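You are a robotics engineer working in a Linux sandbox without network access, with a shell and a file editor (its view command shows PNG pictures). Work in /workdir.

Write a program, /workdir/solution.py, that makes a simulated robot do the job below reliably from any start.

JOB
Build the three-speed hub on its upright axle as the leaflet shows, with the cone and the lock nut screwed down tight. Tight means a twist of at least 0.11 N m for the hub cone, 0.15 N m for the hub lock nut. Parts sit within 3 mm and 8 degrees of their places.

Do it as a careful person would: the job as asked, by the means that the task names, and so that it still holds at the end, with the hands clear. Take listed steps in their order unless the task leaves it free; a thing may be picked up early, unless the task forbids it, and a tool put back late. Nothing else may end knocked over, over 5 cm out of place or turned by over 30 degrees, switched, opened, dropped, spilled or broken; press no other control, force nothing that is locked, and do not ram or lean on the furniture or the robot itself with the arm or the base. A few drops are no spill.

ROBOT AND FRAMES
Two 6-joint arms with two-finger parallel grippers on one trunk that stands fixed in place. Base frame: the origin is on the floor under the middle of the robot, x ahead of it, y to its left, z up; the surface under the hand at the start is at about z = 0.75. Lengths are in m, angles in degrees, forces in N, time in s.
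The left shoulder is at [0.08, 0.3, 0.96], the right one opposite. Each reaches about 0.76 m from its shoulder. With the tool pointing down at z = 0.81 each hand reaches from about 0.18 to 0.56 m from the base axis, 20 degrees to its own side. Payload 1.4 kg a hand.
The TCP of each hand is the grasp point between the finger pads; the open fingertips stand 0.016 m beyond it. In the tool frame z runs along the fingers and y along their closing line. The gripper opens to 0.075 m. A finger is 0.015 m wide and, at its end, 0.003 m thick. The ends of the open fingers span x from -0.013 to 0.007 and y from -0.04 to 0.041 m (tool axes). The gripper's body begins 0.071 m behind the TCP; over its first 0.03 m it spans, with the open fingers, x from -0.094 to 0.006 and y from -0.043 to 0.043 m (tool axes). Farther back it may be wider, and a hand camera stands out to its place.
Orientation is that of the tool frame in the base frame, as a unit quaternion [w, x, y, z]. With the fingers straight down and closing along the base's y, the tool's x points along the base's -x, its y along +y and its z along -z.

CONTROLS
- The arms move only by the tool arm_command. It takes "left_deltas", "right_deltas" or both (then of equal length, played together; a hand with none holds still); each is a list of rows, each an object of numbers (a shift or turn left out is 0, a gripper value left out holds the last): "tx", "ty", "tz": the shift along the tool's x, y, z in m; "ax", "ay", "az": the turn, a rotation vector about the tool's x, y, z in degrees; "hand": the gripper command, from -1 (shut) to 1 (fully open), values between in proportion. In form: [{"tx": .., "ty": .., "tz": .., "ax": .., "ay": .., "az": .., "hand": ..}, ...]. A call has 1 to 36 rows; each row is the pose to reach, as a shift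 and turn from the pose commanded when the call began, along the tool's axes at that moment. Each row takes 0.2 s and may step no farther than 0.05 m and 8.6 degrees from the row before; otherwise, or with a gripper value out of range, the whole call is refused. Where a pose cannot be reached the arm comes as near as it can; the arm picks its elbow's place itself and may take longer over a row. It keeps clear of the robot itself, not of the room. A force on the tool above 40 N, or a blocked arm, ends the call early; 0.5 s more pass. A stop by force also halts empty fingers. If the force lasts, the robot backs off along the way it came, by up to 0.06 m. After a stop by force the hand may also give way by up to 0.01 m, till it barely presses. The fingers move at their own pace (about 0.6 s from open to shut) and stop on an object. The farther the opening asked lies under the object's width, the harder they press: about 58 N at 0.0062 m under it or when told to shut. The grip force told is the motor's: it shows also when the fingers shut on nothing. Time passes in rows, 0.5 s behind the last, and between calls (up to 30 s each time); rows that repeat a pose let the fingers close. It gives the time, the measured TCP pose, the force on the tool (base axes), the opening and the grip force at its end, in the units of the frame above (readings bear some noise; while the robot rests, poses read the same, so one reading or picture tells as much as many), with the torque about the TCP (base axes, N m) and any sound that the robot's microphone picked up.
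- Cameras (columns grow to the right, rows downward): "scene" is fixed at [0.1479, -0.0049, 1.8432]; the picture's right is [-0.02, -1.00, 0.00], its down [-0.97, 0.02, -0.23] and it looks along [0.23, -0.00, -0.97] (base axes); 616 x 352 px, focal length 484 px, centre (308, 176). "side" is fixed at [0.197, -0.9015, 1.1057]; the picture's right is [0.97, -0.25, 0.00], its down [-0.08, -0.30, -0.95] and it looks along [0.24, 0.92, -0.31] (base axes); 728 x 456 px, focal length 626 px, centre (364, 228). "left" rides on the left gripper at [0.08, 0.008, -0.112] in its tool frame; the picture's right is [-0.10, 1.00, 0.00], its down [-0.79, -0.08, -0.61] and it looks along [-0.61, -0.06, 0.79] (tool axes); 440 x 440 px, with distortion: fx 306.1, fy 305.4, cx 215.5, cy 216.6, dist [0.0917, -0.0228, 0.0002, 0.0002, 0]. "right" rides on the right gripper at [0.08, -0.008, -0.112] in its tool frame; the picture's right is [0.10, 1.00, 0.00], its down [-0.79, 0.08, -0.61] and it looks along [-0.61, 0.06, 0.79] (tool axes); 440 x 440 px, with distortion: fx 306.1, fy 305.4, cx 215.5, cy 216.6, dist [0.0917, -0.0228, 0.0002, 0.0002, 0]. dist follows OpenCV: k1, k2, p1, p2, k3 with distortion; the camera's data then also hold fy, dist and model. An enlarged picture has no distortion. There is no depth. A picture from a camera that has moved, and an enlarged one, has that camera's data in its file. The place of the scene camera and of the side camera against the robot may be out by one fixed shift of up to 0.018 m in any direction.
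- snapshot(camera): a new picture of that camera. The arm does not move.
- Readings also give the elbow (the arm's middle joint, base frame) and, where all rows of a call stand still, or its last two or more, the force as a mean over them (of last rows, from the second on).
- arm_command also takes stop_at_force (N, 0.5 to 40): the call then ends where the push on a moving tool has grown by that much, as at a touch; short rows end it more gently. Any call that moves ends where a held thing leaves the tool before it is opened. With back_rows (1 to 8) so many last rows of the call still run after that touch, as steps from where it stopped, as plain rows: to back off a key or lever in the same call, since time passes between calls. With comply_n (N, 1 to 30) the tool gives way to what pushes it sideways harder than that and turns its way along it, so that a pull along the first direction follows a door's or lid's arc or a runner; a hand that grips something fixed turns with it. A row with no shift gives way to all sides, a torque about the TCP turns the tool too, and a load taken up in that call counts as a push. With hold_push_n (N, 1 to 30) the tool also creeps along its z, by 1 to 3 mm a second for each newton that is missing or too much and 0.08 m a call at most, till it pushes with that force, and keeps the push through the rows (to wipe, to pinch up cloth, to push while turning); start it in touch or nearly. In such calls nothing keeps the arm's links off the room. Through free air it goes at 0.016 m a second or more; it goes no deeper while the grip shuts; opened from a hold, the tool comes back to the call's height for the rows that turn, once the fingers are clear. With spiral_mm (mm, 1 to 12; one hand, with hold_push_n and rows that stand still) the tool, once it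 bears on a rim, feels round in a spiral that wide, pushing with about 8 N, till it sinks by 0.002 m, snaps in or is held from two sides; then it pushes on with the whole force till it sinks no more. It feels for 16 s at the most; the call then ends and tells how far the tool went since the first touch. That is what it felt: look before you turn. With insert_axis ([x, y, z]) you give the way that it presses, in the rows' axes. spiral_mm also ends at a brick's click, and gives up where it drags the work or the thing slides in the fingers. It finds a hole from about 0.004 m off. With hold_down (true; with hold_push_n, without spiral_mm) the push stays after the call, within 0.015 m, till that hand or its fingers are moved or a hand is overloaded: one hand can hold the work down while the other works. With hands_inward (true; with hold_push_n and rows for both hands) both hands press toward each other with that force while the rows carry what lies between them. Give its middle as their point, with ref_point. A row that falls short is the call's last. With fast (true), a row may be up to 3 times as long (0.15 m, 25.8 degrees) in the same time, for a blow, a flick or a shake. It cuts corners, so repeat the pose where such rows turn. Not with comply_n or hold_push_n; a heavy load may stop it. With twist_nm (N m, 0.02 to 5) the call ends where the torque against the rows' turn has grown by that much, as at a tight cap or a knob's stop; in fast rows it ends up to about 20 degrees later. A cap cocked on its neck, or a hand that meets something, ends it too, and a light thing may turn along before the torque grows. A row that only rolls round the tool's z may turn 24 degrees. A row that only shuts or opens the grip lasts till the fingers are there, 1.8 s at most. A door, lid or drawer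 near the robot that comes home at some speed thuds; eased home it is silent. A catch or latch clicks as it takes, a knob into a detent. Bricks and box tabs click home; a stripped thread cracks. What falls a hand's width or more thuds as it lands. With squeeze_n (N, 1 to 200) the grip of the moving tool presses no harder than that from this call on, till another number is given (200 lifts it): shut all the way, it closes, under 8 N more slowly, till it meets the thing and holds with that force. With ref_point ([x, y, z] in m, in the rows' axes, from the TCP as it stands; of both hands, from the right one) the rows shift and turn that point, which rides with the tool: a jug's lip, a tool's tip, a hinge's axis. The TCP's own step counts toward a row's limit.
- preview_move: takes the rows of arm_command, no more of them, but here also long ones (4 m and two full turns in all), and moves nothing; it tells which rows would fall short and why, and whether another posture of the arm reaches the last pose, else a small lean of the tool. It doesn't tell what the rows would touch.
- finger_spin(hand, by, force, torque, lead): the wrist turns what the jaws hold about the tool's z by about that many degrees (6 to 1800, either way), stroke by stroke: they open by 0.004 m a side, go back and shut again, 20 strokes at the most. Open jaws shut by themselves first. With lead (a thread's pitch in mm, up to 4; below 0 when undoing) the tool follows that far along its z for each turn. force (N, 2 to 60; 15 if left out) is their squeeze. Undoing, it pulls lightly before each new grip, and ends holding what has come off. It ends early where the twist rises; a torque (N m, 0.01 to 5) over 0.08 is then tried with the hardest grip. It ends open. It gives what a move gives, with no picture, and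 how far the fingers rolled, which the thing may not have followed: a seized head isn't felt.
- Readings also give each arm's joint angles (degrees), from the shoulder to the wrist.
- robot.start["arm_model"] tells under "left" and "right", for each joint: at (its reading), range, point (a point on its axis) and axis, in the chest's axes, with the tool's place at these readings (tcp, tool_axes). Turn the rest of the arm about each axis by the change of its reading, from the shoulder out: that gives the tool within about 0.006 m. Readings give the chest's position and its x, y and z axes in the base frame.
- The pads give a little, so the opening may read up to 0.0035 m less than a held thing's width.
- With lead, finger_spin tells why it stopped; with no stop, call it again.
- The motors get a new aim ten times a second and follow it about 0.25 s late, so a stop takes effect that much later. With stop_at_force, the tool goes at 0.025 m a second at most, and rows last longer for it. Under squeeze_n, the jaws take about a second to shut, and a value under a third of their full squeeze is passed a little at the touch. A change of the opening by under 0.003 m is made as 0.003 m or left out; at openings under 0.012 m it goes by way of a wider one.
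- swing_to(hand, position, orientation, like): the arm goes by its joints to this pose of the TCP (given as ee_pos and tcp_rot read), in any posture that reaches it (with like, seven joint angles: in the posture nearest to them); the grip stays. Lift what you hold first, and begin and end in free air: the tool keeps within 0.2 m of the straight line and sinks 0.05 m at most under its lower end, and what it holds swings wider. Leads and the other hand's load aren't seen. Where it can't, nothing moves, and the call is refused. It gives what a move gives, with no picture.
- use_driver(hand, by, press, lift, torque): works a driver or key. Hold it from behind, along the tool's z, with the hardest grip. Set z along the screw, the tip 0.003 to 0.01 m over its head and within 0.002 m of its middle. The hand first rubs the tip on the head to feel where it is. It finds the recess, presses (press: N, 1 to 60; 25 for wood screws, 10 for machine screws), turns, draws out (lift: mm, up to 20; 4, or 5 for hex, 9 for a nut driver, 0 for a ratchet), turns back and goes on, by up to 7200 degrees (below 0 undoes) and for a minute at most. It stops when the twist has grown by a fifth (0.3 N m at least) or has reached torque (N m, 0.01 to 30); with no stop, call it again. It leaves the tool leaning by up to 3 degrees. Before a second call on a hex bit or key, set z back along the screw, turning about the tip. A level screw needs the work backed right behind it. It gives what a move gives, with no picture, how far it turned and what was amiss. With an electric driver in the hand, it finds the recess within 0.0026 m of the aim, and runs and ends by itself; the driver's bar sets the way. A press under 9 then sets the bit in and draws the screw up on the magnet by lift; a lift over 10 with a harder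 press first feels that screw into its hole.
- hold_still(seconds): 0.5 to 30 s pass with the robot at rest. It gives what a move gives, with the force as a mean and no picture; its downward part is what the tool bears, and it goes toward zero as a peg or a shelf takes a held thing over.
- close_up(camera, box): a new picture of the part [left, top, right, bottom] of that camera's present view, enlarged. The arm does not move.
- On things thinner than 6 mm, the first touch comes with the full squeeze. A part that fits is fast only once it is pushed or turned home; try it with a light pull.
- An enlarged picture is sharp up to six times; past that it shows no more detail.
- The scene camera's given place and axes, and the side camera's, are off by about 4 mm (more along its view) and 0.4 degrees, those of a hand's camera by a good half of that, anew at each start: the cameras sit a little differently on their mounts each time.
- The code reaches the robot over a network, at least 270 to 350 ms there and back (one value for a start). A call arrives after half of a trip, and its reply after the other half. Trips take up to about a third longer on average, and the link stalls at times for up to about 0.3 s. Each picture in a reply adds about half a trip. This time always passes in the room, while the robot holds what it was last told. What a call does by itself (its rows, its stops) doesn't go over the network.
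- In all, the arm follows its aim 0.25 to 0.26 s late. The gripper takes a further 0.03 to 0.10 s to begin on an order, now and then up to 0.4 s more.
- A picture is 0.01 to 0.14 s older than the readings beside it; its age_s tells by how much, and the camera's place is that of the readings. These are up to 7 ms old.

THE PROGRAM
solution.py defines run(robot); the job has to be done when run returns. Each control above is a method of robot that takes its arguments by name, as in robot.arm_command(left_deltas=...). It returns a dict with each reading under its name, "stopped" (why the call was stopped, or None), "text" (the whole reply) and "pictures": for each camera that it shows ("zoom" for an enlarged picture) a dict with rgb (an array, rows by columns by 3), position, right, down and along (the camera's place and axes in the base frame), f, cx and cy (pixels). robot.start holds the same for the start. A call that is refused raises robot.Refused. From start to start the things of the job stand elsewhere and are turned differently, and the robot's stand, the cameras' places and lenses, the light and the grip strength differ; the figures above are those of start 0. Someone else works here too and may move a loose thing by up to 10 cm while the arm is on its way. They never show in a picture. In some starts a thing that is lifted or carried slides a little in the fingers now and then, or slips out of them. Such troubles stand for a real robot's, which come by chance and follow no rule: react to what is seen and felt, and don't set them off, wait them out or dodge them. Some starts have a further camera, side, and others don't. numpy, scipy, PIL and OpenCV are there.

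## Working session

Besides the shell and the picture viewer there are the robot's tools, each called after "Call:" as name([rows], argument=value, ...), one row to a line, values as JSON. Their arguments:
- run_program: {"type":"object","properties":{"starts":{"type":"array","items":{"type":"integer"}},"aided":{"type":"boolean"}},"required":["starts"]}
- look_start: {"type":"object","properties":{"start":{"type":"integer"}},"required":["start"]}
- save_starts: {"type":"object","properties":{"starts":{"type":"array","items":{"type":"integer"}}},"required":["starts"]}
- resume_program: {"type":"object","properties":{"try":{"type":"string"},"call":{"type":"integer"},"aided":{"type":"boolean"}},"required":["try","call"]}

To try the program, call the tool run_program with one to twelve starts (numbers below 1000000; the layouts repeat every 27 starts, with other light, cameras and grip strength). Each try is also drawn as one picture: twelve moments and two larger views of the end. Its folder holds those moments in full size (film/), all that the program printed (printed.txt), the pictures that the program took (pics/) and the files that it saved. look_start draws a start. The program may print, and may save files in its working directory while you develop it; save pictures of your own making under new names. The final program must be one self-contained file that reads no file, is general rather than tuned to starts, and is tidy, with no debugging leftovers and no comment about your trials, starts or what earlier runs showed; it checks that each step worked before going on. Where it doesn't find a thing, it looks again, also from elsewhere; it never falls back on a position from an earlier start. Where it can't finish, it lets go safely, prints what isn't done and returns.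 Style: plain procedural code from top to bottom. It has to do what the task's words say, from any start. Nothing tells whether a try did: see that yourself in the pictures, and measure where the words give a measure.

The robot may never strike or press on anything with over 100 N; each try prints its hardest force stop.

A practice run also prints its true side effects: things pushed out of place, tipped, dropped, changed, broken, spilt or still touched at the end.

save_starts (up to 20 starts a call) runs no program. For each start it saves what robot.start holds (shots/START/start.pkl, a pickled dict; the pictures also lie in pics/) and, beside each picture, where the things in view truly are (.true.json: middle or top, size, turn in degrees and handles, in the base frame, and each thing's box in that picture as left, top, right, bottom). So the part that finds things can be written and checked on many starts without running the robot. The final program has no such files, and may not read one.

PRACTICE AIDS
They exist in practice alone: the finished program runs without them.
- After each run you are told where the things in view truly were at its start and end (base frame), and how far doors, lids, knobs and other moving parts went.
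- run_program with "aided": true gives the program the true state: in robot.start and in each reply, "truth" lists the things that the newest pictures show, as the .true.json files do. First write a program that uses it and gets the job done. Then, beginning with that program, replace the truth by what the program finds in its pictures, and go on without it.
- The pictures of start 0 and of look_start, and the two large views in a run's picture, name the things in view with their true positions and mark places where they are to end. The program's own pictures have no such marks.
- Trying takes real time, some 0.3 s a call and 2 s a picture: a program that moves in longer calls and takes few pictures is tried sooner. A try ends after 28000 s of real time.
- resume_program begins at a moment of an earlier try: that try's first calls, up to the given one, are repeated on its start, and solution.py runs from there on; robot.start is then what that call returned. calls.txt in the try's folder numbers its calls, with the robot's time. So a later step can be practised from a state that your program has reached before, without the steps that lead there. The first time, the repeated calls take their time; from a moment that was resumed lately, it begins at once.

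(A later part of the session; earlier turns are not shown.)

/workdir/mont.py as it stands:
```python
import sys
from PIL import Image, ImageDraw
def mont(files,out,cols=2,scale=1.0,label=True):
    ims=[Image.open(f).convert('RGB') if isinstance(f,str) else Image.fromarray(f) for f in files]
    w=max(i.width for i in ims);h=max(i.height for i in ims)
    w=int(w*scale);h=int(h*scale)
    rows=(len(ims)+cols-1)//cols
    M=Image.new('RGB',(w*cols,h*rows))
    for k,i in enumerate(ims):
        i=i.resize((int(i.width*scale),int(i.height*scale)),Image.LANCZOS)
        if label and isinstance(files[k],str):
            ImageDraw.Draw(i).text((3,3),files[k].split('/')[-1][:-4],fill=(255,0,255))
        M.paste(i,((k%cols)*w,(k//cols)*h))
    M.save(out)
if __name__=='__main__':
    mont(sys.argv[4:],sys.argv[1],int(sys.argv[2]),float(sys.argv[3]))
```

View /workdir/m.png

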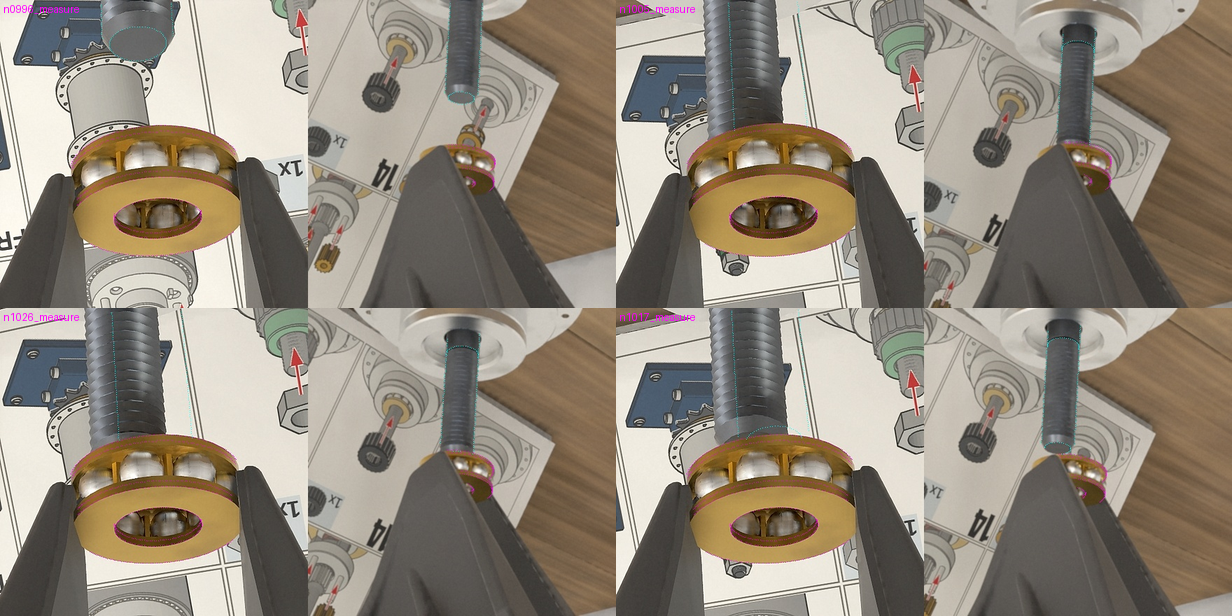

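```bash
cd /workdir; cat src/c_vision.py; cat t55.py; sed -n 209,240p src/d_arm.py
```

```text
# ---------------------------------------------------------------- pictures

NARROWING = (1.0, 0.5, 0.25, 0.12)


def make_view(picture):
    """A picture without distortion, with its lens, its stated pose and its colour gradients."""
    rgb, f, centre = picture["rgb"], picture["f"], np.array([picture["cx"], picture["cy"]]) - 0.5
    if "dist" in picture:
        lens = np.array([[f, 0, centre[0]], [0, picture["fy"], centre[1]], [0, 0, 1]])
        plain = np.array([[f, 0, centre[0]], [0, f, centre[1]], [0, 0, 1]])
        maps = cv2.initUndistortRectifyMap(lens, np.asarray(picture["dist"], float), None, plain, rgb.shape[1::-1], cv2.CV_32FC1)
        rgb = cv2.remap(rgb, *maps, cv2.INTER_LINEAR, borderMode=cv2.BORDER_REPLICATE)
    stated = np.eye(4)
    stated[:3, :3] = Rotation.from_matrix(np.c_[picture["right"], picture["down"], picture["along"]]).as_matrix()
    stated[:3, 3] = np.asarray(picture["position"]) * 1000
    tone = np.log(cv2.GaussianBlur(rgb.astype(np.float32), (0, 0), 0.9) + 20)
    grey = tone.mean(2, keepdims=True)
    tone = grey + 2.0 * (tone - grey)
    slopes = [cv2.Sobel(tone, cv2.CV_32F, *d, ksize=3) / 8 for d in ((1, 0), (0, 1))]
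    tensor = np.dstack([(slopes[0] * slopes[0]).mean(2), (slopes[0] * slopes[1]).mean(2), (slopes[1] * slopes[1]).mean(2)])
    return SimpleNamespace(rgb=rgb, f=f, centre=centre, stated=stated, tensor=tensor)


def to_pixels(view, points):
    """Pixels of points given in the camera's frame."""
    return points[..., :2] / np.maximum(points[..., 2:], 1.0) * view.f + view.centre


def to_rays(view, pixels):
    flat = (np.asarray(pixels, float) - view.centre) / view.f
    return np.concatenate([flat, np.ones(flat.shape[:-1] + (1,))], -1)


def sample(image, pixels):
    pixels = pixels.astype(np.float32)
    return cv2.remap(image, pixels[..., 0], pixels[..., 1], cv2.INTER_LINEAR, borderValue=0)


def edge_strength(view, pixels, normals):
    """0 to 1: how clearly an edge runs across the normals at the pixels (points by samples)."""
    xx, xy, yy = np.moveaxis(sample(view.tensor, pixels), -1, 0)
    nx, ny = normals[:, :1].astype(np.float32), normals[:, 1:].astype(np.float32)
    across = xx * nx * nx + 2 * xy * nx * ny + yy * ny * ny
    return np.sqrt(np.maximum(across - 3 * (xx + yy - across), 0))


def covered(screen, points, eye):
    """Which points are out of sight behind a screen: a shape, or a tuple of convex solids."""
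    if isinstance(screen, tuple):
        return np.any([behind(solid, points, eye) for solid in screen], 0)
    return hidden(screen, points, eye)


def visible_edges(view, shape, T, screens=(), gap=3.0):
    """Edge points of a shape at pose T (camera frame) that are in the picture and behind none of the screens."""
    eye = inverse(T)[:3, 3]
    depth = max(apply(T, (0, 0, (shape[0]["low"] + shape[-1]["high"]) / 2))[2], 50)
    points, directions = edge_points(shape, eye, gap * depth / view.f)
    pixels = to_pixels(view, apply(T, points))
    keep = ((pixels > 3) & (pixels < np.array(view.rgb.shape[1::-1]) - 4)).all(1)
    points, directions = points[keep], directions[keep]
    for screen, S in ((shape, T),) + tuple(screens):
        keep = ~covered(screen, apply(inverse(S) @ T, points), inverse(S)[:3, 3])
        points, directions = points[keep], directions[keep]
    return points, directions


def trace(view, T, points, directions):
    """Pixels and unit normals of edge points."""
    pixels = to_pixels(view, apply(T, points))
    along = unit(to_pixels(view, apply(T, points + 0.01 * directions)) - pixels)
    return pixels, np.c_[-along[:, 1], along[:, 0]]


def best_shift(view, pixels, normals, reach):
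    """The shift in the picture, within reach pixels, that lays the edge points best on edges."""
    keep = np.linspace(0, len(pixels) - 1, min(len(pixels), 300)).astype(int)
    step = max(1.0, reach / 24)
    grid = np.arange(-reach, reach + step / 2, step)
    shifts = np.stack(np.meshgrid(grid, grid), -1).reshape(-1, 2)
    soft = SimpleNamespace(tensor=cv2.GaussianBlur(view.tensor, (0, 0), 0.6 * step))
    strength = edge_strength(soft, pixels[keep, None] + shifts, normals[keep])
    score = (strength / (strength + 0.02)).mean(0) * (1 - 0.1 * (shifts ** 2).sum(1) / reach ** 2)
    return shifts[score.argmax()], score.max()


def edge_score(view, shape, T, screens=()):
    """0 to 1: how well a shape at pose T (camera frame) lies near edges."""
    points, directions = visible_edges(view, shape, T, screens, 6)
    if len(points) < 5:
        return 0.0
    return edge_offsets(view, *trace(view, T, points, directions), max(1.0, 0.6 * view.f / T[2, 3]))[1].mean()


def edge_offsets(view, pixels, normals, width):
    """For each point: how far along its normal the edges within about width pixels lie, and how clear they are."""
    along = np.arange(-np.ceil(2.5 * width) - 1, np.ceil(2.5 * width) + 1.1, 0.5)
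    strength = edge_strength(view, pixels[:, None] + along[:, None] * normals[:, None], normals)
    left, mid, right = strength[:, :-2], strength[:, 1:-1], strength[:, 2:]
    peak = (mid > left) & (mid >= right)
    place = along[1:-1] + 0.25 * (right - left) / np.maximum(2 * mid - left - right, 1e-6) * peak
    weight = peak * mid ** 2 / (mid ** 2 + 0.02 ** 2) * np.exp(-0.5 * (place / width) ** 2)
    total = weight.sum(1) + 1e-9
    return (weight * place).sum(1) / total, np.minimum(total, 1)


def fit_edges(layout, spread, start=None, widths=NARROWING):
    """Fits parameters so that shapes lie on the edges of pictures.

    layout(x) lists (view, shape, pose in the camera's frame, screens); spread is how far each parameter may be
    from zero; widths are the millimetres within which edges count, stage by stage.
    Returns the parameters, their covariance, and for each entry the share of its edges that was found.
    """
    spread = np.asarray(spread, float)
    x = np.zeros(len(spread)) if start is None else np.array(start, float)
    for stage, window in enumerate(widths):
        if stage < 2:
            edges = [visible_edges(*entry) for entry in layout(x)]
        for _ in range(4):
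            entries = layout(x)
            moved = [layout(x + step) for step in np.eye(len(x)) * 1e-3]
            information, pull, found = np.diag(spread ** -2.0), -x / spread ** 2, []
            for k, ((view, _, T, _), (points, directions)) in enumerate(zip(entries, edges)):
                if len(points) < 5:
                    found.append(0.0)
                    continue
                pixels, normals = trace(view, T, points, directions)
                width = max(1.0, window * view.f / apply(T, points.mean(0))[2])
                offsets, weight = edge_offsets(view, pixels, normals, width)
                slope = np.array([((to_pixels(view, apply(other[k][2], points)) - pixels) * normals).sum(1) for other in moved]) * 1e3
                found.append(weight.mean())
                weight = weight * 0.5 / width ** 2
                information += (slope * weight) @ slope.T
                pull += (slope * weight) @ offsets
            x = x + np.linalg.solve(information, pull)
    return x, np.linalg.inv(information), found



def locate(views, shape, guess, spread, reach=0.0, screens=(), widths=NARROWING, bare=False):
    """Fits a shape's pose in the room to views from one camera. Returns the pose and the share of its edges found.

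    spread is how far the guess may be out (three shifts, three turns), reach how many millimetres to search round it.
    screens are other things, as (shape, pose in the room); unless bare, the camera's own gripper hides things too.
    """
    seen = [(view, inverse(view.eye)) for view in views]
    covers = [[(other, back @ T) for other, T in screens] + ([] if bare else [view.hand]) for view, back in seen]
    spread, start = np.asarray(spread, float), np.zeros(6)
    if reach:
        view, back = seen[0]
        points, directions = visible_edges(view, shape, back @ guess, covers[0])
        if len(points) < 10:
            return guess, 0.0
        middle = apply(guess, points.mean(0))
        shift = best_shift(view, *trace(view, back @ guess, points, directions), reach * view.f / apply(back, middle)[2])[0]
        slope = (to_pixels(view, apply(back, middle + np.diag(spread[:3]))) - to_pixels(view, apply(back, middle))).T
        start[:3] = spread[:3] * np.linalg.lstsq(slope, shift, rcond=None)[0]
    x, _, found = fit_edges(lambda x: [(view, shape, back @ nudged(guess, x), cover) for (view, back), cover in zip(seen, covers)],
                            spread, start, widths)
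    return nudged(guess, x), float(np.mean(found))


def tints(view, blur=1.0):
    """For each pixel: log red over green, log green over blue, and log green."""
    tone = np.log(cv2.GaussianBlur(view.rgb.astype(np.float32), (0, 0), blur) + 6)
    return np.dstack([tone[..., 0] - tone[..., 1], tone[..., 1] - tone[..., 2], tone[..., 1]])


def on_level(view, pixels, height):
    """Where the rays through pixels meet a level plane."""
    rays = to_rays(view, pixels) @ view.eye[:3, :3].T
    return view.eye[:3, 3] + rays * (height - view.eye[2, 3]) / np.minimum(rays[..., 2:], -1e-3)
import sys,glob,re,json
exec(open('solution.py').read())
import builtins; print=builtins.print
class R: Refused=KeyError
def load(d,n,arm,width):
    calls=[int(l.split()[0]) for l in open(d+'/calls.txt') if 'close_up' in l or 'snapshot' in l]
    fs=sorted((f for f in os.listdir(d+'/pics') if f.endswith('png') and not f.startswith('000')),key=lambda f:int(f.split('_')[0]))
    f=d+'/pics/'+fs[calls.index(n)]
    j=json.load(open(f[:-3]+'json')); j['rgb']=cv2.imread(f)[...,::-1].copy()
    arm.width=width; return placed(arm,j)
def dataset(kind,runs):
    out=[]
    for d in runs:
        try: job=restore(R(),d+'/cp_0.pkl')
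        except Exception: continue
        L=open(d+'/log.txt').read().split('\n')
        ks=[k for k,l in enumerate(L) if f'WAY {kind.name}' in l]
        if not ks: continue
        w=L[ks[0]].split(kind.name)[1].split(); arm=[a for a in job.arms if a.side==w[0]][0]
        looks,hands=[],[]
        for l in L[ks[0]+1:]:
            if 'Trouble' in l or 'CHECK' in l or ' measure ' in l: break
            if ' look ' in l: looks.append(int(l.split()[0]))
            if ' hand ' in l: hands.append(int(l.split()[0]))
        if len(hands)<2: continue
        part=[p for p in job.parts if p.kind is kind][0]
        out.append(dict(d=d,pose=part.pose,looks=[load(d,n,arm,kind.width+8) for n in (looks[0],looks[-1])],hands=[load(d,n,arm,kind.width-1) for n in hands[:2]]))
    return out
def test(D,shape,show=None,sp=(2,2,2,4,4,.01)):
    rows=[]; ims=[]
    for e in D:
        T1,f1=locate([e['looks'][0]],shape,e['pose'],(15,15,1,.3,.3,.01),15); T1=pose(T1[:3,3])
        T2,f2=locate([e['looks'][1]],shape,T1,(3,3,1,.3,.3,.01),3); T2=pose(T2[:3,3])
        g=inverse(e['looks'][1].tool)@T2; Ts=[T1,T2]; ch=[]
        for v in e['hands']:
            S,f=locate([v],shape,v.tool@g,sp,5); ch.append(difference(S,v.tool@g)); g=inverse(v.tool)@S; Ts.append(S)
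        y=spin(-yaw_of(e['looks'][1].tool))[:3,:3]; y2=spin(-yaw_of(e['hands'][1].tool))[:3,:3]
        rows.append(np.r_[y@(T2-T1)[:3,3],y@ch[0][:3],(y@ch[0][3:])[:2],y2@ch[1][:3],(y2@ch[1][3:])[:2],T2[2,3]-750,f1,f2,f])
        if show: ims+=[overlay(v,[(shape,inverse(v.eye)@T,[v.hand])]) for v,T in zip(e['looks']+e['hands'],Ts)]
    if show: cv2.imwrite(show,np.vstack([np.hstack([cv2.resize(i,(380,380)) for i in ims[k:k+4]]) for k in range(0,16,4)])[...,::-1])
    return np.array(rows)
if __name__=='__main__':
    D=dataset(SPRING,sorted(glob.glob('runs/030_start*')+glob.glob('runs/027_start*'))); print(len(D))
    def rep(name,shape,show=None):
        r=test(D,shape,show); print(name,'rms',np.sqrt((r[:,:13]**2).mean(0)).round(1),'mean',r[:,[0,3,5,7,13]].mean(0).round(1),r[:,14:].mean(0))
    rep('old',SPRING.shape)
    for H in (9,9.5,10,10.5,11):
        rep(H,[slab(0,0.6,10.3,9.4,edges='b'),slab(0.6,H-0.6,10.8,8.9,edges='s'),slab(H-0.6,H,10.3,9.4,edges='t')])
def placed(arm, picture):
    """A view that knows the tool's and the camera's true poses."""
    view = make_view(picture)
    view.arm, view.read = arm, view.stated @ inverse(arm.stated_mount)
    view.tool = true_pose(arm, view.read)
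    view.eye = view.tool @ arm.mount
    view.hand = (gripper_solids(arm.width, 0.8), inverse(arm.mount))
    return view


def snapshot(arm):
    return placed(arm, arm.robot.snapshot(camera=arm.side)["pictures"][arm.side])


def close_up(arm, point, field, eye=None):
    """An enlarged picture, about field millimetres wide, round a point of the room."""
    lens = arm.robot.start["pictures"][arm.side]
    size = lens["rgb"].shape[0]
    x, y, depth = apply(inverse(tool_now(arm) @ arm.mount if eye is None else eye), point)
    half = np.clip(field / 2 * lens["f"] / max(depth, 50), size / 12, size / 2)
    middle = np.array([x, y]) / max(depth, 50)
    middle = middle * (1 + lens["dist"][0] * (middle @ middle)) * lens["f"] + (lens["cx"], lens["cy"])
    middle = np.clip(middle, half, size - half)
    return placed(arm, arm.robot.close_up(camera=arm.side, box=np.r_[middle - half, middle + half].tolist())["pictures"]["zoom"])


def viewpoint(arm, point, yaw, pitch, distance, rise=-0.3):
    """The tool pose from which the camera sees a point at that distance; rise is its place in the picture's height."""
    T = tool_pose((0, 0, 0), yaw, pitch)
    return pose(point - apply(T @ arm.mount, unit(np.array([0, rise, 1.0])) * distance)) @ T
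```

```bash
cd /workdir; sed -n 1,68p zdev.py; ls -la runs/032_start15/cp_1*.pkl | head -3; df -h /workdir | tail -1; du -sh runs; nproc
```

```text
# ======== development harness
import pickle, time, os, traceback
np.set_printoptions(precision=2, suppress=True, linewidth=200)
class Tap:
    def __init__(s, robot):
        s.r = robot; s.start = robot.start; s.Refused = robot.Refused; s.n = 0; s.t = robot.start.get('t', 0); s.wall = 0; s.log = []
    def __getattr__(s, name):
        f = getattr(s.r, name)
        def call(**k):
            t = time.time(); s.n += 1
            r = f(**k); s.wall += time.time() - t; s.t = r.get('t', s.t)
            if 'truth' in r and r['truth']: s.truth = r['truth']
            extra = [l for l in r['text'].split('\n') if any(w in l for w in ('sound', 'reach', 'heard', 'click', 'thud', 'crack', 'left the'))]
            if (r['stopped'] or extra) and name != 'preview_move': print('   [call %d %s] stopped=%s %s' % (s.n, name, r['stopped'], extra))
            return r
        return call
def new_job(robot):
    job = SimpleNamespace(arms=[make_arm(robot, s) for s in ('right', 'left')], parts=[], fixed_points=np.zeros((0, 3)), walls=TRUNK+(convex(box((-400,2000),(400,2000),(0,2000))),), leaflet=(), table=np.zeros((2,2)), foot=None, tried=[], stand=None, sightings=[])
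    return job
def slim(view): return dict(rgb=view.rgb, f=view.f, centre=view.centre, stated=view.stated, eye=view.eye, tool=view.tool, side=view.arm.side, width=view.arm.width, mount=view.arm.mount)
NAMES={'large hub ball cage':LARGE_CAGE,'sprocket driver':DRIVER,'brass ball ring':BALL_RING,'red clutch spring':SPRING,'sliding clutch':CLUTCH,'planet carrier':CARRIER,'planet gear':PLANET,'toothed gear ring':GEAR_RING,'pawl plate':PLATE,'blue pawl':PAWL,'hub shell':SHELL,'small hub ball cage':SMALL_CAGE,'hub cone':CONE,'green axle spacer':SPACER,'hub lock nut':NUT}
def fat(d):
    S=d['stated']; v=make_view(dict(rgb=d['rgb'],f=d['f'],cx=d['centre'][0]+.5,cy=d['centre'][1]+.5,right=S[:3,0],down=S[:3,1],along=S[:3,2],position=S[:3,3]/1000))
    v.eye=d['eye']; v.tool=d['tool']; v.hand=(gripper_solids(d['width'],0.8),inverse(d['mount'])); v.side=d['side']; v.arm=SimpleNamespace(width=d['width'],mount=d['mount'],side=d['side']); return v
NOTE=dict(n=0,robot=None)
def overlay(view,items,s=1,cols=((255,0,255),(0,255,255),(255,255,0),(0,255,0))):
    im=(255*(view.rgb/255.)**0.8).astype(np.uint8)
    for k,(shape,T,scr) in enumerate(items):
        p,d=visible_edges(view,shape,T,scr)
        for u in to_pixels(view,apply(T,p)).round().astype(int): im[u[1],u[0]]=cols[k%4]
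    return im
PEND=[]
def note(tag,*a):
    if tag=='checkpoint': return checkpoint(a[0],str(a[1]))
    if tag=='+': PEND.append(a[0]); return
    if tag=='steer': a=(*PEND,*a)
    if tag=='lower': a=(*a,*PEND)
    PEND.clear()
    r=NOTE['robot']; n=r.n if r else 0
    if tag in('look','hand','anchor'):
        arm,view,kind,seen,found,d=a
        cv2.imwrite(f'n{n:04d}_{tag}.jpg',overlay(view,[(kind.shape,inverse(view.eye)@seen,[view.hand])])[...,::-1]); a=(arm.side,kind.name,round(found,2),d)
    if tag=='hub':
        cv2.imwrite(f'n{n:04d}_{tag}.jpg',overlay(a[0][0][0],[q[1:] for q in a[0]])[...,::-1]); a=a[1:]
    if tag=='measure':
        E,x,f=a; h=len(E)//2
        cv2.imwrite(f'n{n:04d}_{tag}.jpg',np.hstack([overlay(e[0][0],[q[1:] for q in e]) for e in (E[:h],E[h:])])[...,::-1]); a=(x.round(1),f)
    if tag=='identify':
        view,parts=a
        cv2.imwrite(f'n{n:04d}_{tag}{len(os.listdir("."))}.jpg',overlay(view,[(p.kind.shape,inverse(view.eye)@p.pose,[]) for p in parts[:1]])[...,::-1]); a=['%s %.2f |'%(p.kind.name,p.score) for p in parts[:2]]
    if tag=='scan':
        job,view,wood,looked,unknown=a
        m=np.dstack([wood*150+unknown*100,wood*120+taken_cells(job)*100,(looked&~wood)*200]).astype(np.uint8)[::-1,::-1]
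        m=cv2.resize(m,None,fx=3,fy=3,interpolation=cv2.INTER_NEAREST)[:438]; im=view.rgb.copy(); im[known_pixels(job,view,5)]//=2
        cv2.imwrite(f'n{n:04d}_{tag}.jpg',np.hstack([im[:438],m])[...,::-1]); pickle.dump((slim(view),view.arm.grey),open(f'n{n:04d}_scan.pkl','wb'))
        a=(view.arm.side,view.tool[:3,3].round(),round(pitch_of(view.tool)),job.table.ravel(),[l.corners[:4].mean(0).round() for l in job.leaflet],int(unknown.sum()))
    import re
    t=' '.join(str(round(v,2) if isinstance(v,float) else v) for v in a); t=re.sub(r' +',' ',t).replace('[ ','[').replace(' ]',']')
    print(n,round(r.t) if r else 0,tag,t,file=LOG(),flush=True)
def checkpoint(job,name):
    r=job.arms[0].robot; kinds=[p.kind for p in job.parts]
    for a in job.arms: a.robot=None; a.reply={k:v for k,v in a.reply.items() if k!='pictures'}
    for p in job.parts: p.kind=p.kind.name
    pickle.dump((job,r.n,{k:v for k,v in r.start.items()}),open(f'cp_{name}.pkl','wb'))
    for a in job.arms: a.robot=r
    for p,k in zip(job.parts,kinds): p.kind=k
    print('CHECKPOINT',name,'call',r.n,'t',r.t,flush=True)
-rw-r--r-- 1 agent agent 2901688 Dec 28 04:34 runs/032_start15/cp_1.pkl
-rw-r--r-- 1 agent agent 2902488 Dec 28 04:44 runs/032_start15/cp_10.pkl
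-rw-r--r-- 1 agent agent 2902652 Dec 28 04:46 runs/032_start15/cp_11.pkl
/dev/vda        252G  9.6G   72G  12% /
8.0G	runs
2
```

```bash
cd /workdir; show(){ awk -v a=$2 -v b=$3 '/^[0-9]+ /{n=$1} n>=a&&n<=b' runs/$1/log.txt | grep -v " steer " | cut -c1-${4:-170}; }; declare -f show > sh.sh; show 032_start14 110 186; echo; show 032_start24 150 273
```

```text
112 158 look left large ball cage 0.61 [-1.85 -0.05 -0.81 -0.09 -0.02 0.]
118 164 look left large ball cage 0.61 [-0.07 -0.03 0.39 -0.18 0. -0.]
119 166 width 24.1 55.7
121 168 hand left large ball cage 0.43 [2.47 -5.5 -1.98 -0.31 -0.48 0.]
121 168 adrift left False [-1.11 0.73 -5.95 0.14 0.32 -0.08]
126 179 anchor right stand 0.84 [-0.85 0.48 -0.62 -0.07 0.15 0.02]
127 179 hand left large ball cage 0.47 [3.95 -2.25 -1.07 -0.76 -0.28 -0.]
129 179 measure [0.2 0.6 0.3 1. 1.7 0. 1.4 -0.1 -0.3 0. 0.1 -0.2] [0.5 0.64 0.21 0.75]
129 179 line up [-4.86 0.78 -11.1 -0.43 -1.52 0.01]
133 186 measure [0.5 -0.3 -0.1 -0. -0.1 0. 2.4 -0.2 -0.8 -0. 0.1 -0.1] [0.52 0.41 0.1 0.83]
133 186 line up [-1. 0.05 1.36 0.23 0.19 0.]
140 194 lower 155.9 [-0.4 0.2 160. 1.1] [-0. -0.1 157.3 1.] [1.3 -1.4 157.1 0.9] [2.2 -1.9 157. 2.5] [3.3 -2.3 157.1 1.] [4.2 -2.7 156.9 2.1] [5.3 -2.2 156.7 2.9]
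141 197 wiggle 3.0 153.51 [-0.7, 0.9, 1.5]
141 197 lower 155.9
143 201 lower 99.3 [0.7 0.6 118.9 2.8] [-0. -0.5 100. 1.]
145 201 measure [-0.3 0.1 0.1 -0. -0.1 0. 3.8 -0.9 -0.6 0. 0.1 -0.1] [0.52 0.59 0.07 0.8]
145 201 line up [-9.8 4.69 -4.82 1.11 1.98 0.02]
151 211 measure [-0.5 0.3 0.1 0.1 0.1 0. 4.5 0.2 -0. -0. 0.2 -0.1] [0.51 0.62 0.1 0.8]
151 211 line up [-9.04 3.26 -12.11 0.14 -0.28 0.]
157 222 measure [0.2 -0.1 -0. -0. -0. -0. 4.5 0.4 0.1 0. 0.2 -0.1] [0.52 0.62 0.07 0.79]
157 222 line up [-9.09 3.08 -10.29 -0.25 -0.4 0.]
163 232 measure [0. 0. 0. 0. 0. 0. 4.4 0.6 0.1 -0.1 0.3 -0.2] [0.52 0.63 0.07 0.79]
163 232 line up [-9.16 2.75 -10.64 -0.36 -0.42 0.]
169 242 measure [0.1 -0.1 -0. 0. 0.1 0. 2.1 1.4 0.8 -0.1 0.3 -0.1] [0.53 0.48 0.08 0.79]
169 242 line up [-6.76 2.46 -9.17 -0.39 -0.63 0.]
175 252 measure [0. 0. -0. 0. -0. 0. -0.6 2.5 1.8 -0.4 0.4 -0.5] [0.5 0.66 0.11 0.8]
175 252 line up [-3.97 1.53 -9.64 -0.1 -0.2 0.]
181 262 measure [-0.3 0.2 0.1 0. 0.1 0. -0.5 2.5 1.3 -0.4 0.3 -0.5] [0.48 0.57 0.11 0.8]
181 262 line up [-4.18 1.18 -4.99 -0.05 -0.17 0.]
Trouble: the large ball cage can't be lined up.

151 213 look left large ball cage 0.16 [-4.27 -33.12 -0.63 -0. -0.01 -0.]
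Trouble: the large ball cage is not where it lay.
157 224 scan left [410. 301. 1000.] 12 [210. -660. 895. 530.] [array([806., 81., 750.])] 1629
158 224 identify large ball cage 0.77 | small ball cage 0.21 |
158 224 FOUND large ball cage [489.66 224.1] -0.0 0.77
158 224 identify 
158 224 WAY large ball cage left 40 350 4.0 -20.22 2.17
161 231 look left large ball cage 0.64 [0.76 -3.04 -0.69 0.14 -0.08 -0.]
167 237 look left large ball cage 0.64 [0.02 0.95 0.42 0.16 -0.08 0.]
169 239 look left large ball cage 0.64 [-0.1 1.13 -0.05 0.15 -0.09 -0.]
172 241 look left large ball cage 0.64 [0.43 0.35 -0.11 0.22 -0.1 -0.]
173 243 width 24.5 55.4
175 245 hand left large ball cage 0.43 [5.11 -1.44 -1.63 0.18 -1.18 -0.]
179 256 anchor right stand 0.83 [-0.81 0.36 -0.48 -0.1 0.08 0.03]
180 256 hand left large ball cage 0.44 [1.02 -0.32 -0.39 -0.19 0.03 0.]
182 256 measure [0.7 -0. -0.2 -0.3 0.2 -0. 2. -0.3 -0.5 0. 0.1 -0.3] [0.45 0.65 0.2 0.82]
182 256 line up [-3.32 -0.53 -15.53 0.78 0.1 0.]
186 263 measure [0. -0.1 -0.1 0.3 -0.2 -0. 2.7 -0. -0.1 0.1 0.3 -0.] [0.44 0.64 0.28 0.87]
186 263 line up [-1.27 -0.26 0.31 -0.37 -0.27 0.]
191 270 lower 155.9 [-0.5 -0.1 160.6 0.5] [-0.6 -0. 158.8 0.9] [1.5 -1. 158.6 2.9] [2.8 -2. 157.4 0.8] [3.3 -2. 156. 0.8]
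193 273 lower 99.3 [0.2 -0.3 120.2 1.9] [0.2 -0.1 97.8 0.7]
195 273 measure [-0.7 0.5 0.4 -0.4 -0.3 -0. 2.3 0.1 -1. 0.1 0.1 -0.2] [0.41 0.67 0.12 0.85]
195 273 line up [-3.58 1.22 -1.82 0.5 0.94 0.]
201 283 measure [0.2 -0.1 -0.1 0.1 -0.2 -0. 3. 0.6 -0.1 0. 0.2 -0.2] [0.4 0.53 0.16 0.84]
201 283 line up [-3.52 1.42 -4.29 0.16 0.54 0.]
207 293 measure [0.1 -0. -0. -0. -0.2 -0. 3. 0.6 -0.3 -0.2 0.5 -0.2] [0.41 0.57 0.15 0.83]
207 293 line up [-3.7 1.33 -4.41 0.08 0.35 0.]
213 303 measure [0.2 -0. -0. -0.1 -0.1 0. 2.7 1.1 0. -0.4 0.6 -0.2] [0.42 0.56 0.15 0.82]
213 303 line up [-3.25 1.16 -4.43 0.21 0.42 0.]
219 313 measure [0.5 -0.2 -0.2 -0.1 -0.2 0. 2.4 1.2 0.1 -0.4 0.6 -0.2] [0.41 0.57 0.14 0.84]
219 313 line up [-3.78 1.27 -3.53 0.17 0.63 0.]
225 323 measure [0.1 -0.1 -0. -0.1 -0.1 0. 2.5 1.5 0.3 -0.3 0.6 -0.2] [0.41 0.59 0.15 0.83]
225 323 line up [-3.62 1.14 -3.75 0.01 0.04 0.]
231 333 measure [-0.9 0.4 0.4 -0.1 0.2 0. 1. 1.9 0.9 -0.4 0.7 -0.2] [0.41 0.54 0.14 0.85]
231 333 line up [-1.11 0.4 -4.44 -0.03 -0.34 -0.]
Trouble: the large ball cage can't be lined up.
244 357 lower -2 [0.1 -0.6 25.5 2.3] [-0.2 -1.3 21.7 1.2] [-1. -1.4 15.7 3.] [-0.8 -0.7 8.9 2.9] [-0.6 -0.9 2.7 2.9] [-0. -1.4 0.3 1.1] [0.8 -2.6 0.3 2.8]
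248 360 look left large ball cage 0.61 [1.22 1.17 0.75 -0.27 0.01 0.]
251 368 WAY large ball cage right 45 60 4.0 28.82 1.72
254 374 look right large ball cage 0.59 [1.72 1.05 -1.01 -0.08 -0.12 0.]
260 380 look right large ball cage 0.59 [0.37 -1.29 0.02 -0.03 -0.16 -0.]
264 384 look right large ball cage 0.58 [0.3 -0.38 0. -0.02 -0.19 -0.]
265 386 width 24.4 55.0
267 387 hand right large ball cage 0.32 [3.32 1.04 -0.33 -0.64 -2.54 0.]
271 397 anchor left stand 0.85 [0.21 0.16 -1.17 0.06 0.08 0.01]
272 397 hand right large ball cage 0.65 [-6.89 -3. -2.76 -4.15 20.56 2.11]
Trouble: the large ball cage does not sit right in the fingers.
```

```bash
cd /workdir; d=runs/032_start14; e=runs/032_start24; python3 mont.py m.png 4 0.75 $d/n0118_look.jpg $d/n0121_hand.jpg $d/n0127_hand.jpg $e/n0175_hand.jpg $e/n0264_look.jpg $e/n0267_hand.jpg $e/n0272_hand.jpg $e/n0180_hand.jpg; python3 mont.py m2.png 2 0.7 $d/n0133_measure.jpg $e/n0186_measure.jpg; grep -h "hand .* large ball" runs/032_*/log.txt | cut -d' ' -f4,8- | head -50 | paste - - 
```

```text
right 0.44 [3.71 2.57 -1.04 0.18 -0.87 0.]	right 0.6 [-5.17 -1.08 1.3 0.1 0.71 -0.07]
right 0.54 [0.52 0.1 -0.25 -0.32 -0.44 -0.]	right 0.57 [-0.19 -0.06 0.05 0.01 0.17 0.]
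right 0.59 [-0.65 -1.79 0.03 0.07 0.12 0.]	right 0.59 [0.47 0.19 -0.13 -0.01 0.03 0.]
left 0.43 [2.47 -5.5 -1.98 -0.31 -0.48 0.]	left 0.47 [3.95 -2.25 -1.07 -0.76 -0.28 -0.]
right 0.57 [-0.49 -0.41 0.75 0.2 -0.08 -0.]	right 0.6 [0.2 0.14 -0.08 -0.05 0.13 0.]
left 0.45 [6.32 -1.69 -1.02 0.25 -0.89 -0.]	left 0.47 [1.2 -0.24 -0.3 -0.14 -0.12 0.]
left 0.45 [-2.52 -0.65 1.57 1.09 -2.11 -0.02]	left 0.6 [2.67 -1.08 -1.36 0.88 2.22 -0.]
left 0.51 [-3.21 2.02 1.76 -1.17 -1.75 0.09]	left 0.59 [-1.78 -0.63 -4.71 -1.4 19.19 -1.4]
right 0.59 [-0.09 -0.22 -0.7 -0.02 -0.23 0.]	right 0.61 [0.1 0.07 -0.03 -0.02 0.04 0.]
right 0.59 [0.13 -0.04 0.73 0.16 -0.37 -0.]	right 0.6 [-0.03 -0. -0.02 -0.01 0.14 -0.]
left 0.44 [4.33 -3.08 -2. -0.05 -0.34 0.]	left 0.45 [2.11 -0.7 -0.51 -0.09 -0.17 0.]
left 0.43 [5.11 -1.44 -1.63 0.18 -1.18 -0.]	left 0.44 [1.02 -0.32 -0.39 -0.19 0.03 0.]
right 0.32 [3.32 1.04 -0.33 -0.64 -2.54 0.]	right 0.65 [-6.89 -3. -2.76 -4.15 20.56 2.11]
right 0.59 [0.15 0.04 -0.02 -0.02 -0.16 0.]	right 0.61 [0.17 0.08 -0.1 -0.15 0.18 0.]
right 0.48 [0.27 0.23 -0.5 0.18 0.03 0.]	right 0.6 [-1.47 -0.61 0.33 -0.07 0.18 -0.02]
right 0.46 [-3.19 -2.21 5.94 -7.03 6.08 0.1]	right 0.59 [5.17 0.5 -5.9 2.53 -9.05 0.77]
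```

View /workdir/m.png

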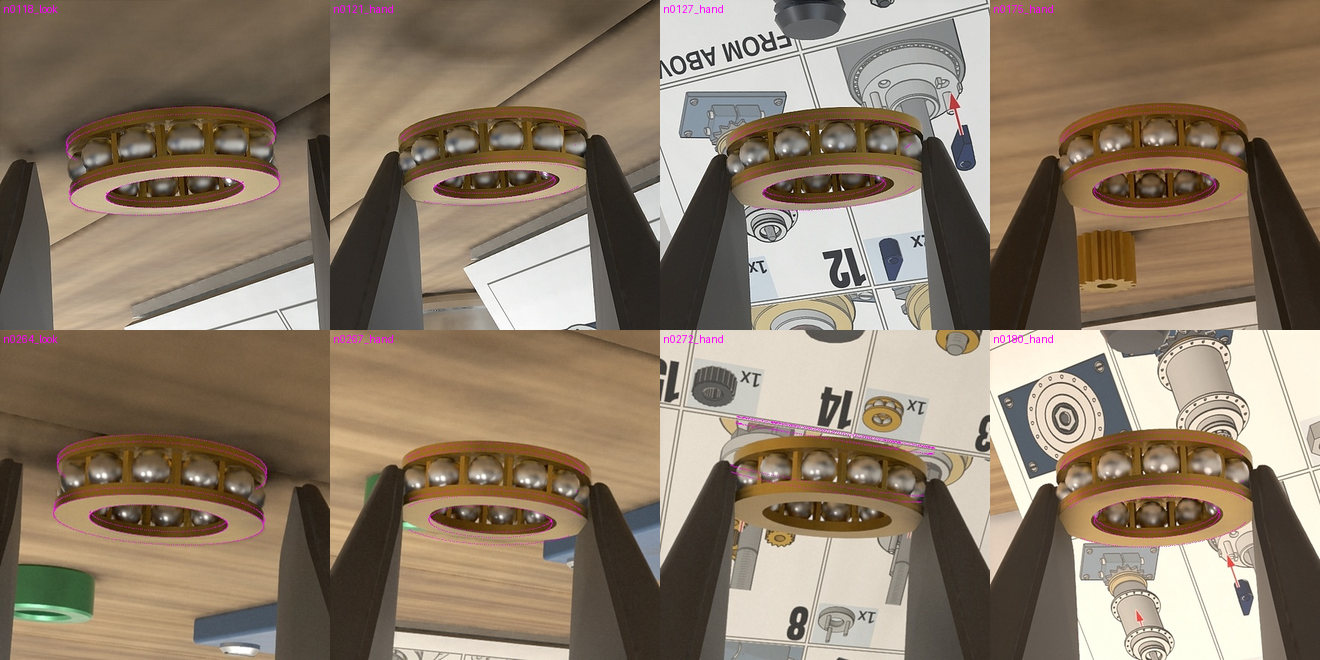

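View /workdir/m2.png

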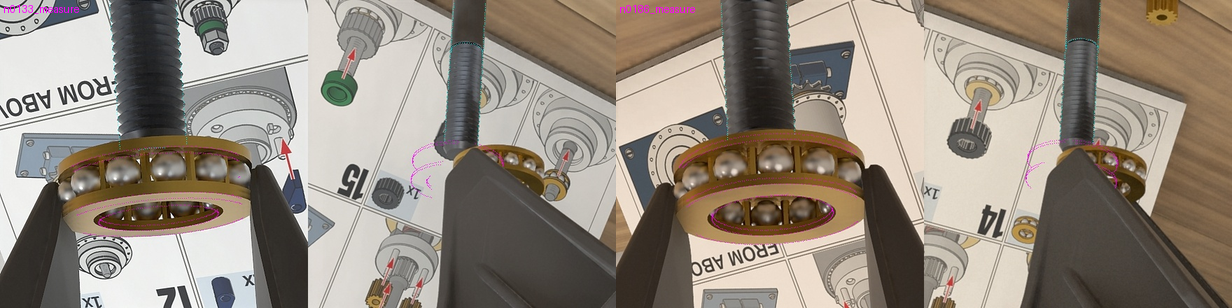

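```bash
cd /workdir; . ./sh.sh; show 032_start13 790 862 150 | tail -22; echo; show 032_start23 1300 1413 130 | grep -v wiggle | head -36; echo; awk '/^[0-9]+ /{n=$1} n>=1622&&n<=1640' runs/032_start24/log.txt | cut -c1-220;  awk '/WAY/{w=$4" "$5" "$6" "$7" "$8} /wiggle/{c[w]++} END{for(k in c)print c[k],k}' runs/032_start25/log.txt runs/032_start23/log.txt runs/032_start13/log.txt runs/032_start18/log.txt runs/032_start16/log.txt
```

```text
806 1132 line up [-0.14 0.29 0.47 0.22 -0.05 -0.85]
813 1140 lower 95.73 [0.1 0.3 99.6 0.2] [-0.1 -0.3 98. 2.3] [0.6 0.5 98.2 2.9] [0.2 -0.4 97.5 4.1] [0.5 -0. 97.5 4.6] [0.5 -0.1 97.5 6.] [1. 0.1 97.9 
814 1143 wiggle 3.0 97.48 [-1.4, 1.1, 4.3]
815 1146 wiggle 4.5 98.08 [2.9, -2.6, 4.9]
816 1149 wiggle 6.0 97.8 [-1.9, 2.0, 5.4]
817 1152 wiggle 7.5 97.9 [2.3, -2.3, 4.5]
819 1154 hand left pawl plate 0.68 [-0.09 0. 0.08 0.17 0.52 0.21]
821 1154 measure [0. 0. -0. 0. 0. 0.1 1.7 0.2 -0.9 0.3 -0.2 -0.3 0.1 -0.5 -0.1 0. 0. -0.3] [0.68 0.53 0.48 0.74 0.61 0.49]
821 1154 line up [-0.53 -2.58 0.16 -0.26 -0.65 -1.86]
827 1164 measure [0.1 -0. -0. 0.1 -0. 0.1 1.8 0.5 -0.2 0.3 -0.1 -0.3 -0.1 -0.6 -0.1 -0.1 0.1 -1.7] [0.65 0.5 0.51 0.75 0.58 0.38]
827 1164 line up [0.12 -0.77 -0.18 0.01 -0.15 -1.47]
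833 1174 measure [-0. -0. -0. -0. 0. 0. 2. 0.4 -0.7 0.4 -0.2 -0.4 -0.2 -0.3 0.1 -0.1 -0.1 -1.4] [0.65 0.48 0.5 0.75 0.57 0.2]
833 1174 line up [-0.16 -1.08 -0.49 -0.41 -0.21 -1.51]
839 1185 measure [-0. 0. 0. 0. 0. 0. 2.5 0.6 -0.8 0.4 -0.2 -0.4 -0. -0.5 -0.1 -0. 0.1 -1.9] [0.65 0.57 0.46 0.73 0.7 0.13]
839 1185 line up [-0.11 -1.57 0.58 -0.25 -0.46 -2.24]
845 1195 measure [0.1 -0.1 -0.1 -0. -0. 0. 2.4 0.9 -0.7 0.3 -0.1 -0.4 -0.1 -0.1 0.1 -0. -0.3 -0.3] [0.65 0.6 0.57 0.75 0.69 0.14]
845 1195 line up [-0.76 -1.7 -0.65 -0.54 0.53 -0.29]
851 1205 measure [-0.1 0. 0. 0. 0. -0.1 2.3 1.5 -0.5 0.1 0.5 -0.4 0.5 -0.6 -0.4 -0.1 -0.2 -0.8] [0.65 0.52 0.56 0.75 0.48 0.19]
851 1205 line up [0.56 -2.33 0.73 -0.54 -0.2 -0.99]
857 1215 measure [0. 0. -0. 0. -0. 0.1 2.5 1.2 -0.8 0.5 0.1 -0.4 0.5 -0.4 -0.3 0.1 0.2 -0.1] [0.67 0.43 0.59 0.71 0.62 0.19]
857 1215 line up [0.66 -2.61 -0.11 0.12 -0.31 -0.43]
Trouble: the pawl plate can't be lined up.

1305 1966 measure [-0. -0. 0. 0. -0.1 -0. 0.5 2. 0.1 -0.1 0.3 -0.6] [0.87 0.5 0.69 0.63]
1305 1966 line up [1.38 -0.93 -2.05 0.14 -0.1 -0.]
1311 1976 measure [-0. -0. 0. -0.1 -0. -0.1 -0.1 2.4 0.7 0.1 0.3 -0.1] [0.87 0.47 0.73 0.67]
1311 1976 line up [1.37 0.53 0.98 0.23 -0.2 -0.]
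1314 1980 measure [-0.1 -0.1 0. 0. 0. 0. 0.1 2.3 0.2 -0.1 0.4 -0.6] [0.87 0.41 0.7 0.68]
1314 1980 line up [-0.09 0.62 -0.08 0.2 -0.14 -0.]
1319 1986 lower 155.9 [0.3 0.1 163.2 0.9] [1.1 0.5 161.4 2.8] [2.2 2.7 161.3 2.6] [2.5 2.4 161.4 3.9] [2.5 2.5 161.2 3.9]
1325 2000 hand right lock nut 0.6 [-1.86 -2.01 0.62 -0.78 0.14 -2.77]
1327 2000 measure [0.2 0. -0. -0.1 -0. -0.3 3.8 2.1 -1. -0.2 0.4 -0.7] [0.6 0.47 0.65 0.55]
1327 2000 line up [1.98 8.76 -0.26 1.34 -0.7 -0.01]
1333 2011 measure [1.4 1.8 -0.4 0.8 -0. 3.2 0.9 2.2 0.4 -0. 0.4 -0.4] [0.79 0.32 0.5 0.69]
1333 2011 line up [2.66 -2.2 1.74 -0.86 0.22 -0.]
1339 2021 measure [0.4 0.3 -0.1 0.1 -0.1 -0. -0.1 2.6 -0. -0.1 0.4 -0.6] [0.83 0.51 0.69 0.59]
1339 2021 line up [-0.43 -0.2 -1.01 -0.37 0.04 -0.]
1345 2029 lower 155.9 [0. 0.1 163.4 0.7] [0.5 0.3 161. 0.9] [2.1 1.8 160.6 0.6] [2.9 3.2 160.7 2.1] [4.6 4.1 160.6 2.2] [5.7 5. 16
1351 2042 hand right lock nut 0.83 [0.17 0.16 -0.06 0. 0.07 0.1]
1353 2042 measure [-0.1 -0.1 0. -0. 0. 0. 1.2 1.2 0.3 -0.1 0.3 -0.5] [0.87 0.34 0.75 0.75]
1353 2042 line up [-1.59 3.32 0.29 -0.06 -0.37 0.]
1357 2049 measure [0. -0. -0. -0.1 -0.1 -0.1 -0.3 2.3 0.3 -0.1 0.4 -0.6] [0.86 0.44 0.68 0.7]
1357 2049 line up [1.46 -1.59 0.93 -0.1 0.26 0.]
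1363 2059 measure [0.1 0. -0. 0.1 0. -0.1 0.2 2.4 0.4 -0.1 0.4 -0.7] [0.82 0.49 0.76 0.6]
1363 2059 line up [-2.02 -1.25 -5.39 -0.34 0.41 -0.]
1369 2070 measure [-0. 0. 0. 0. 0. 0. -0.2 2.3 0.3 -0.1 0.4 -0.6] [0.8 0.51 0.74 0.58]
1369 2070 line up [-0.36 0.01 -2.97 -0.33 0.27 -0.]
1375 2080 measure [-0.2 -0.1 0. -0.1 0.1 0.1 0.4 2.1 0.1 -0.1 0.4 -0.6] [0.8 0.51 0.7 0.58]
1375 2080 line up [0.19 -0.54 -2.64 -0.26 0.19 -0.]
1378 2084 measure [0.1 0. -0. 0. -0. -0. -0.1 2.1 0.3 -0.1 0.4 -0.6] [0.85 0.44 0.71 0.71]
1378 2084 line up [0.4 -0.16 0.04 -0.23 0.22 -0.]
1383 2090 lower 155.9 [-0.8 -0.3 161. 0.5] [0.2 -0.3 160.4 1.8] [0.1 -0.1 160.2 3.2] [-0.1 0.5 160. 5.] [-0.1 0.5 160.2 5.3]
1389 2104 hand right lock nut 0.81 [0.21 0.15 -0.05 -0.01 0.05 -0.]
1391 2104 measure [-0.1 -0.1 0. -0. 0.1 -0. 1.4 1. 0.3 -0.1 0.4 -0.6] [0.85 0.5 0.75 0.62]
1391 2104 line up [-0.16 0.55 -5.93 -0.46 -0.15 -0.]
1397 2115 measure [-0.1 -0.1 0. -0.1 -0. -0. -0.2 1.9 0.5 -0.1 0.4 -0.6] [0.84 0.51 0.69 0.56]
1397 2115 line up [1.53 -0.5 -1.34 0.03 -0.09 0.]
1401 2120 measure [0. 0. 0. 0. -0. 0. -0.3 2.4 0.4 -0.1 0.4 -0.6] [0.84 0.39 0.72 0.7]
1401 2120 line up [-0.17 -0.41 0.57 -0.2 0.13 -0.]

1622 2455 grip 16.0 31.0 [-0.02, 0.03, 0.0]
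1623 2460 stroke -120.46 [0.07, 0.1, 0.06] [12.6, -6.9, 4.0] 16.0 [0.06 -3.59 1.97 -0.41 -0.55 -0.09] None
1625 2462 hub lock nut [-0.05 -0.16 148.55 0.21 144.82] [-0.28 -1.62 -1.54] [0.88 0.7]
1626 2466 steer [1.1 -0.9 -0.1] [1.1 -0.9 -0.1 0.3 0. 0.5]
1627 2469 grip 16.0 30.7 [0.01, 0.09, -0.04]
1628 2477 stroke -118.7 [-0.02, -0.23, 0.27] [-14.3, 4.5, -0.4] 16.2 [-0.11 -3.42 1.37 -0.52 -0.32 1.26] None
1630 2478 hub lock nut [-0.07 -0.18 148.29 0.42 28.88] [-0.31 -1.69 -1.31] [0.84 0.67]
Trouble: the left arm refused a move: row 1 steps farther than a row can; nothing moved.
1637 2490 anchor right stand 0.82 [-0.62 0.82 -0.64 -0.02 0.04 0.09]
1640 2494 anchor left stand 0.83 [-0.05 -0.04 -1.12 0.09 0.05 -0.07]
3 planet gear left 50 310
4 small ball cage left 30
20 hub shell right 45 350
5 gear ring right 40 10
3 large ball cage right 45
1 sprocket driver left 45 350
7 brass ball ring left 50
4 red spring left 45 320
1 planet gear left 40 320
1 planet gear left 40 330
2 red spring left 45 330
3 large ball cage left 45
1 planet gear left 40 290
20 lock nut right 45 0
1 hub cone right 40 30
1 blue pawl right 30 90
2 red spring left 45 350
8 pawl plate left 30 150
3 sprocket driver left 45 0
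2 pawl plate left 25 150
3 hub shell right 50 0
2 planet gear right 40 30
1 pawl plate right 40 70
1 blue pawl right 40 90
6 red spring right 45 30
2 planet carrier right 40 350
```

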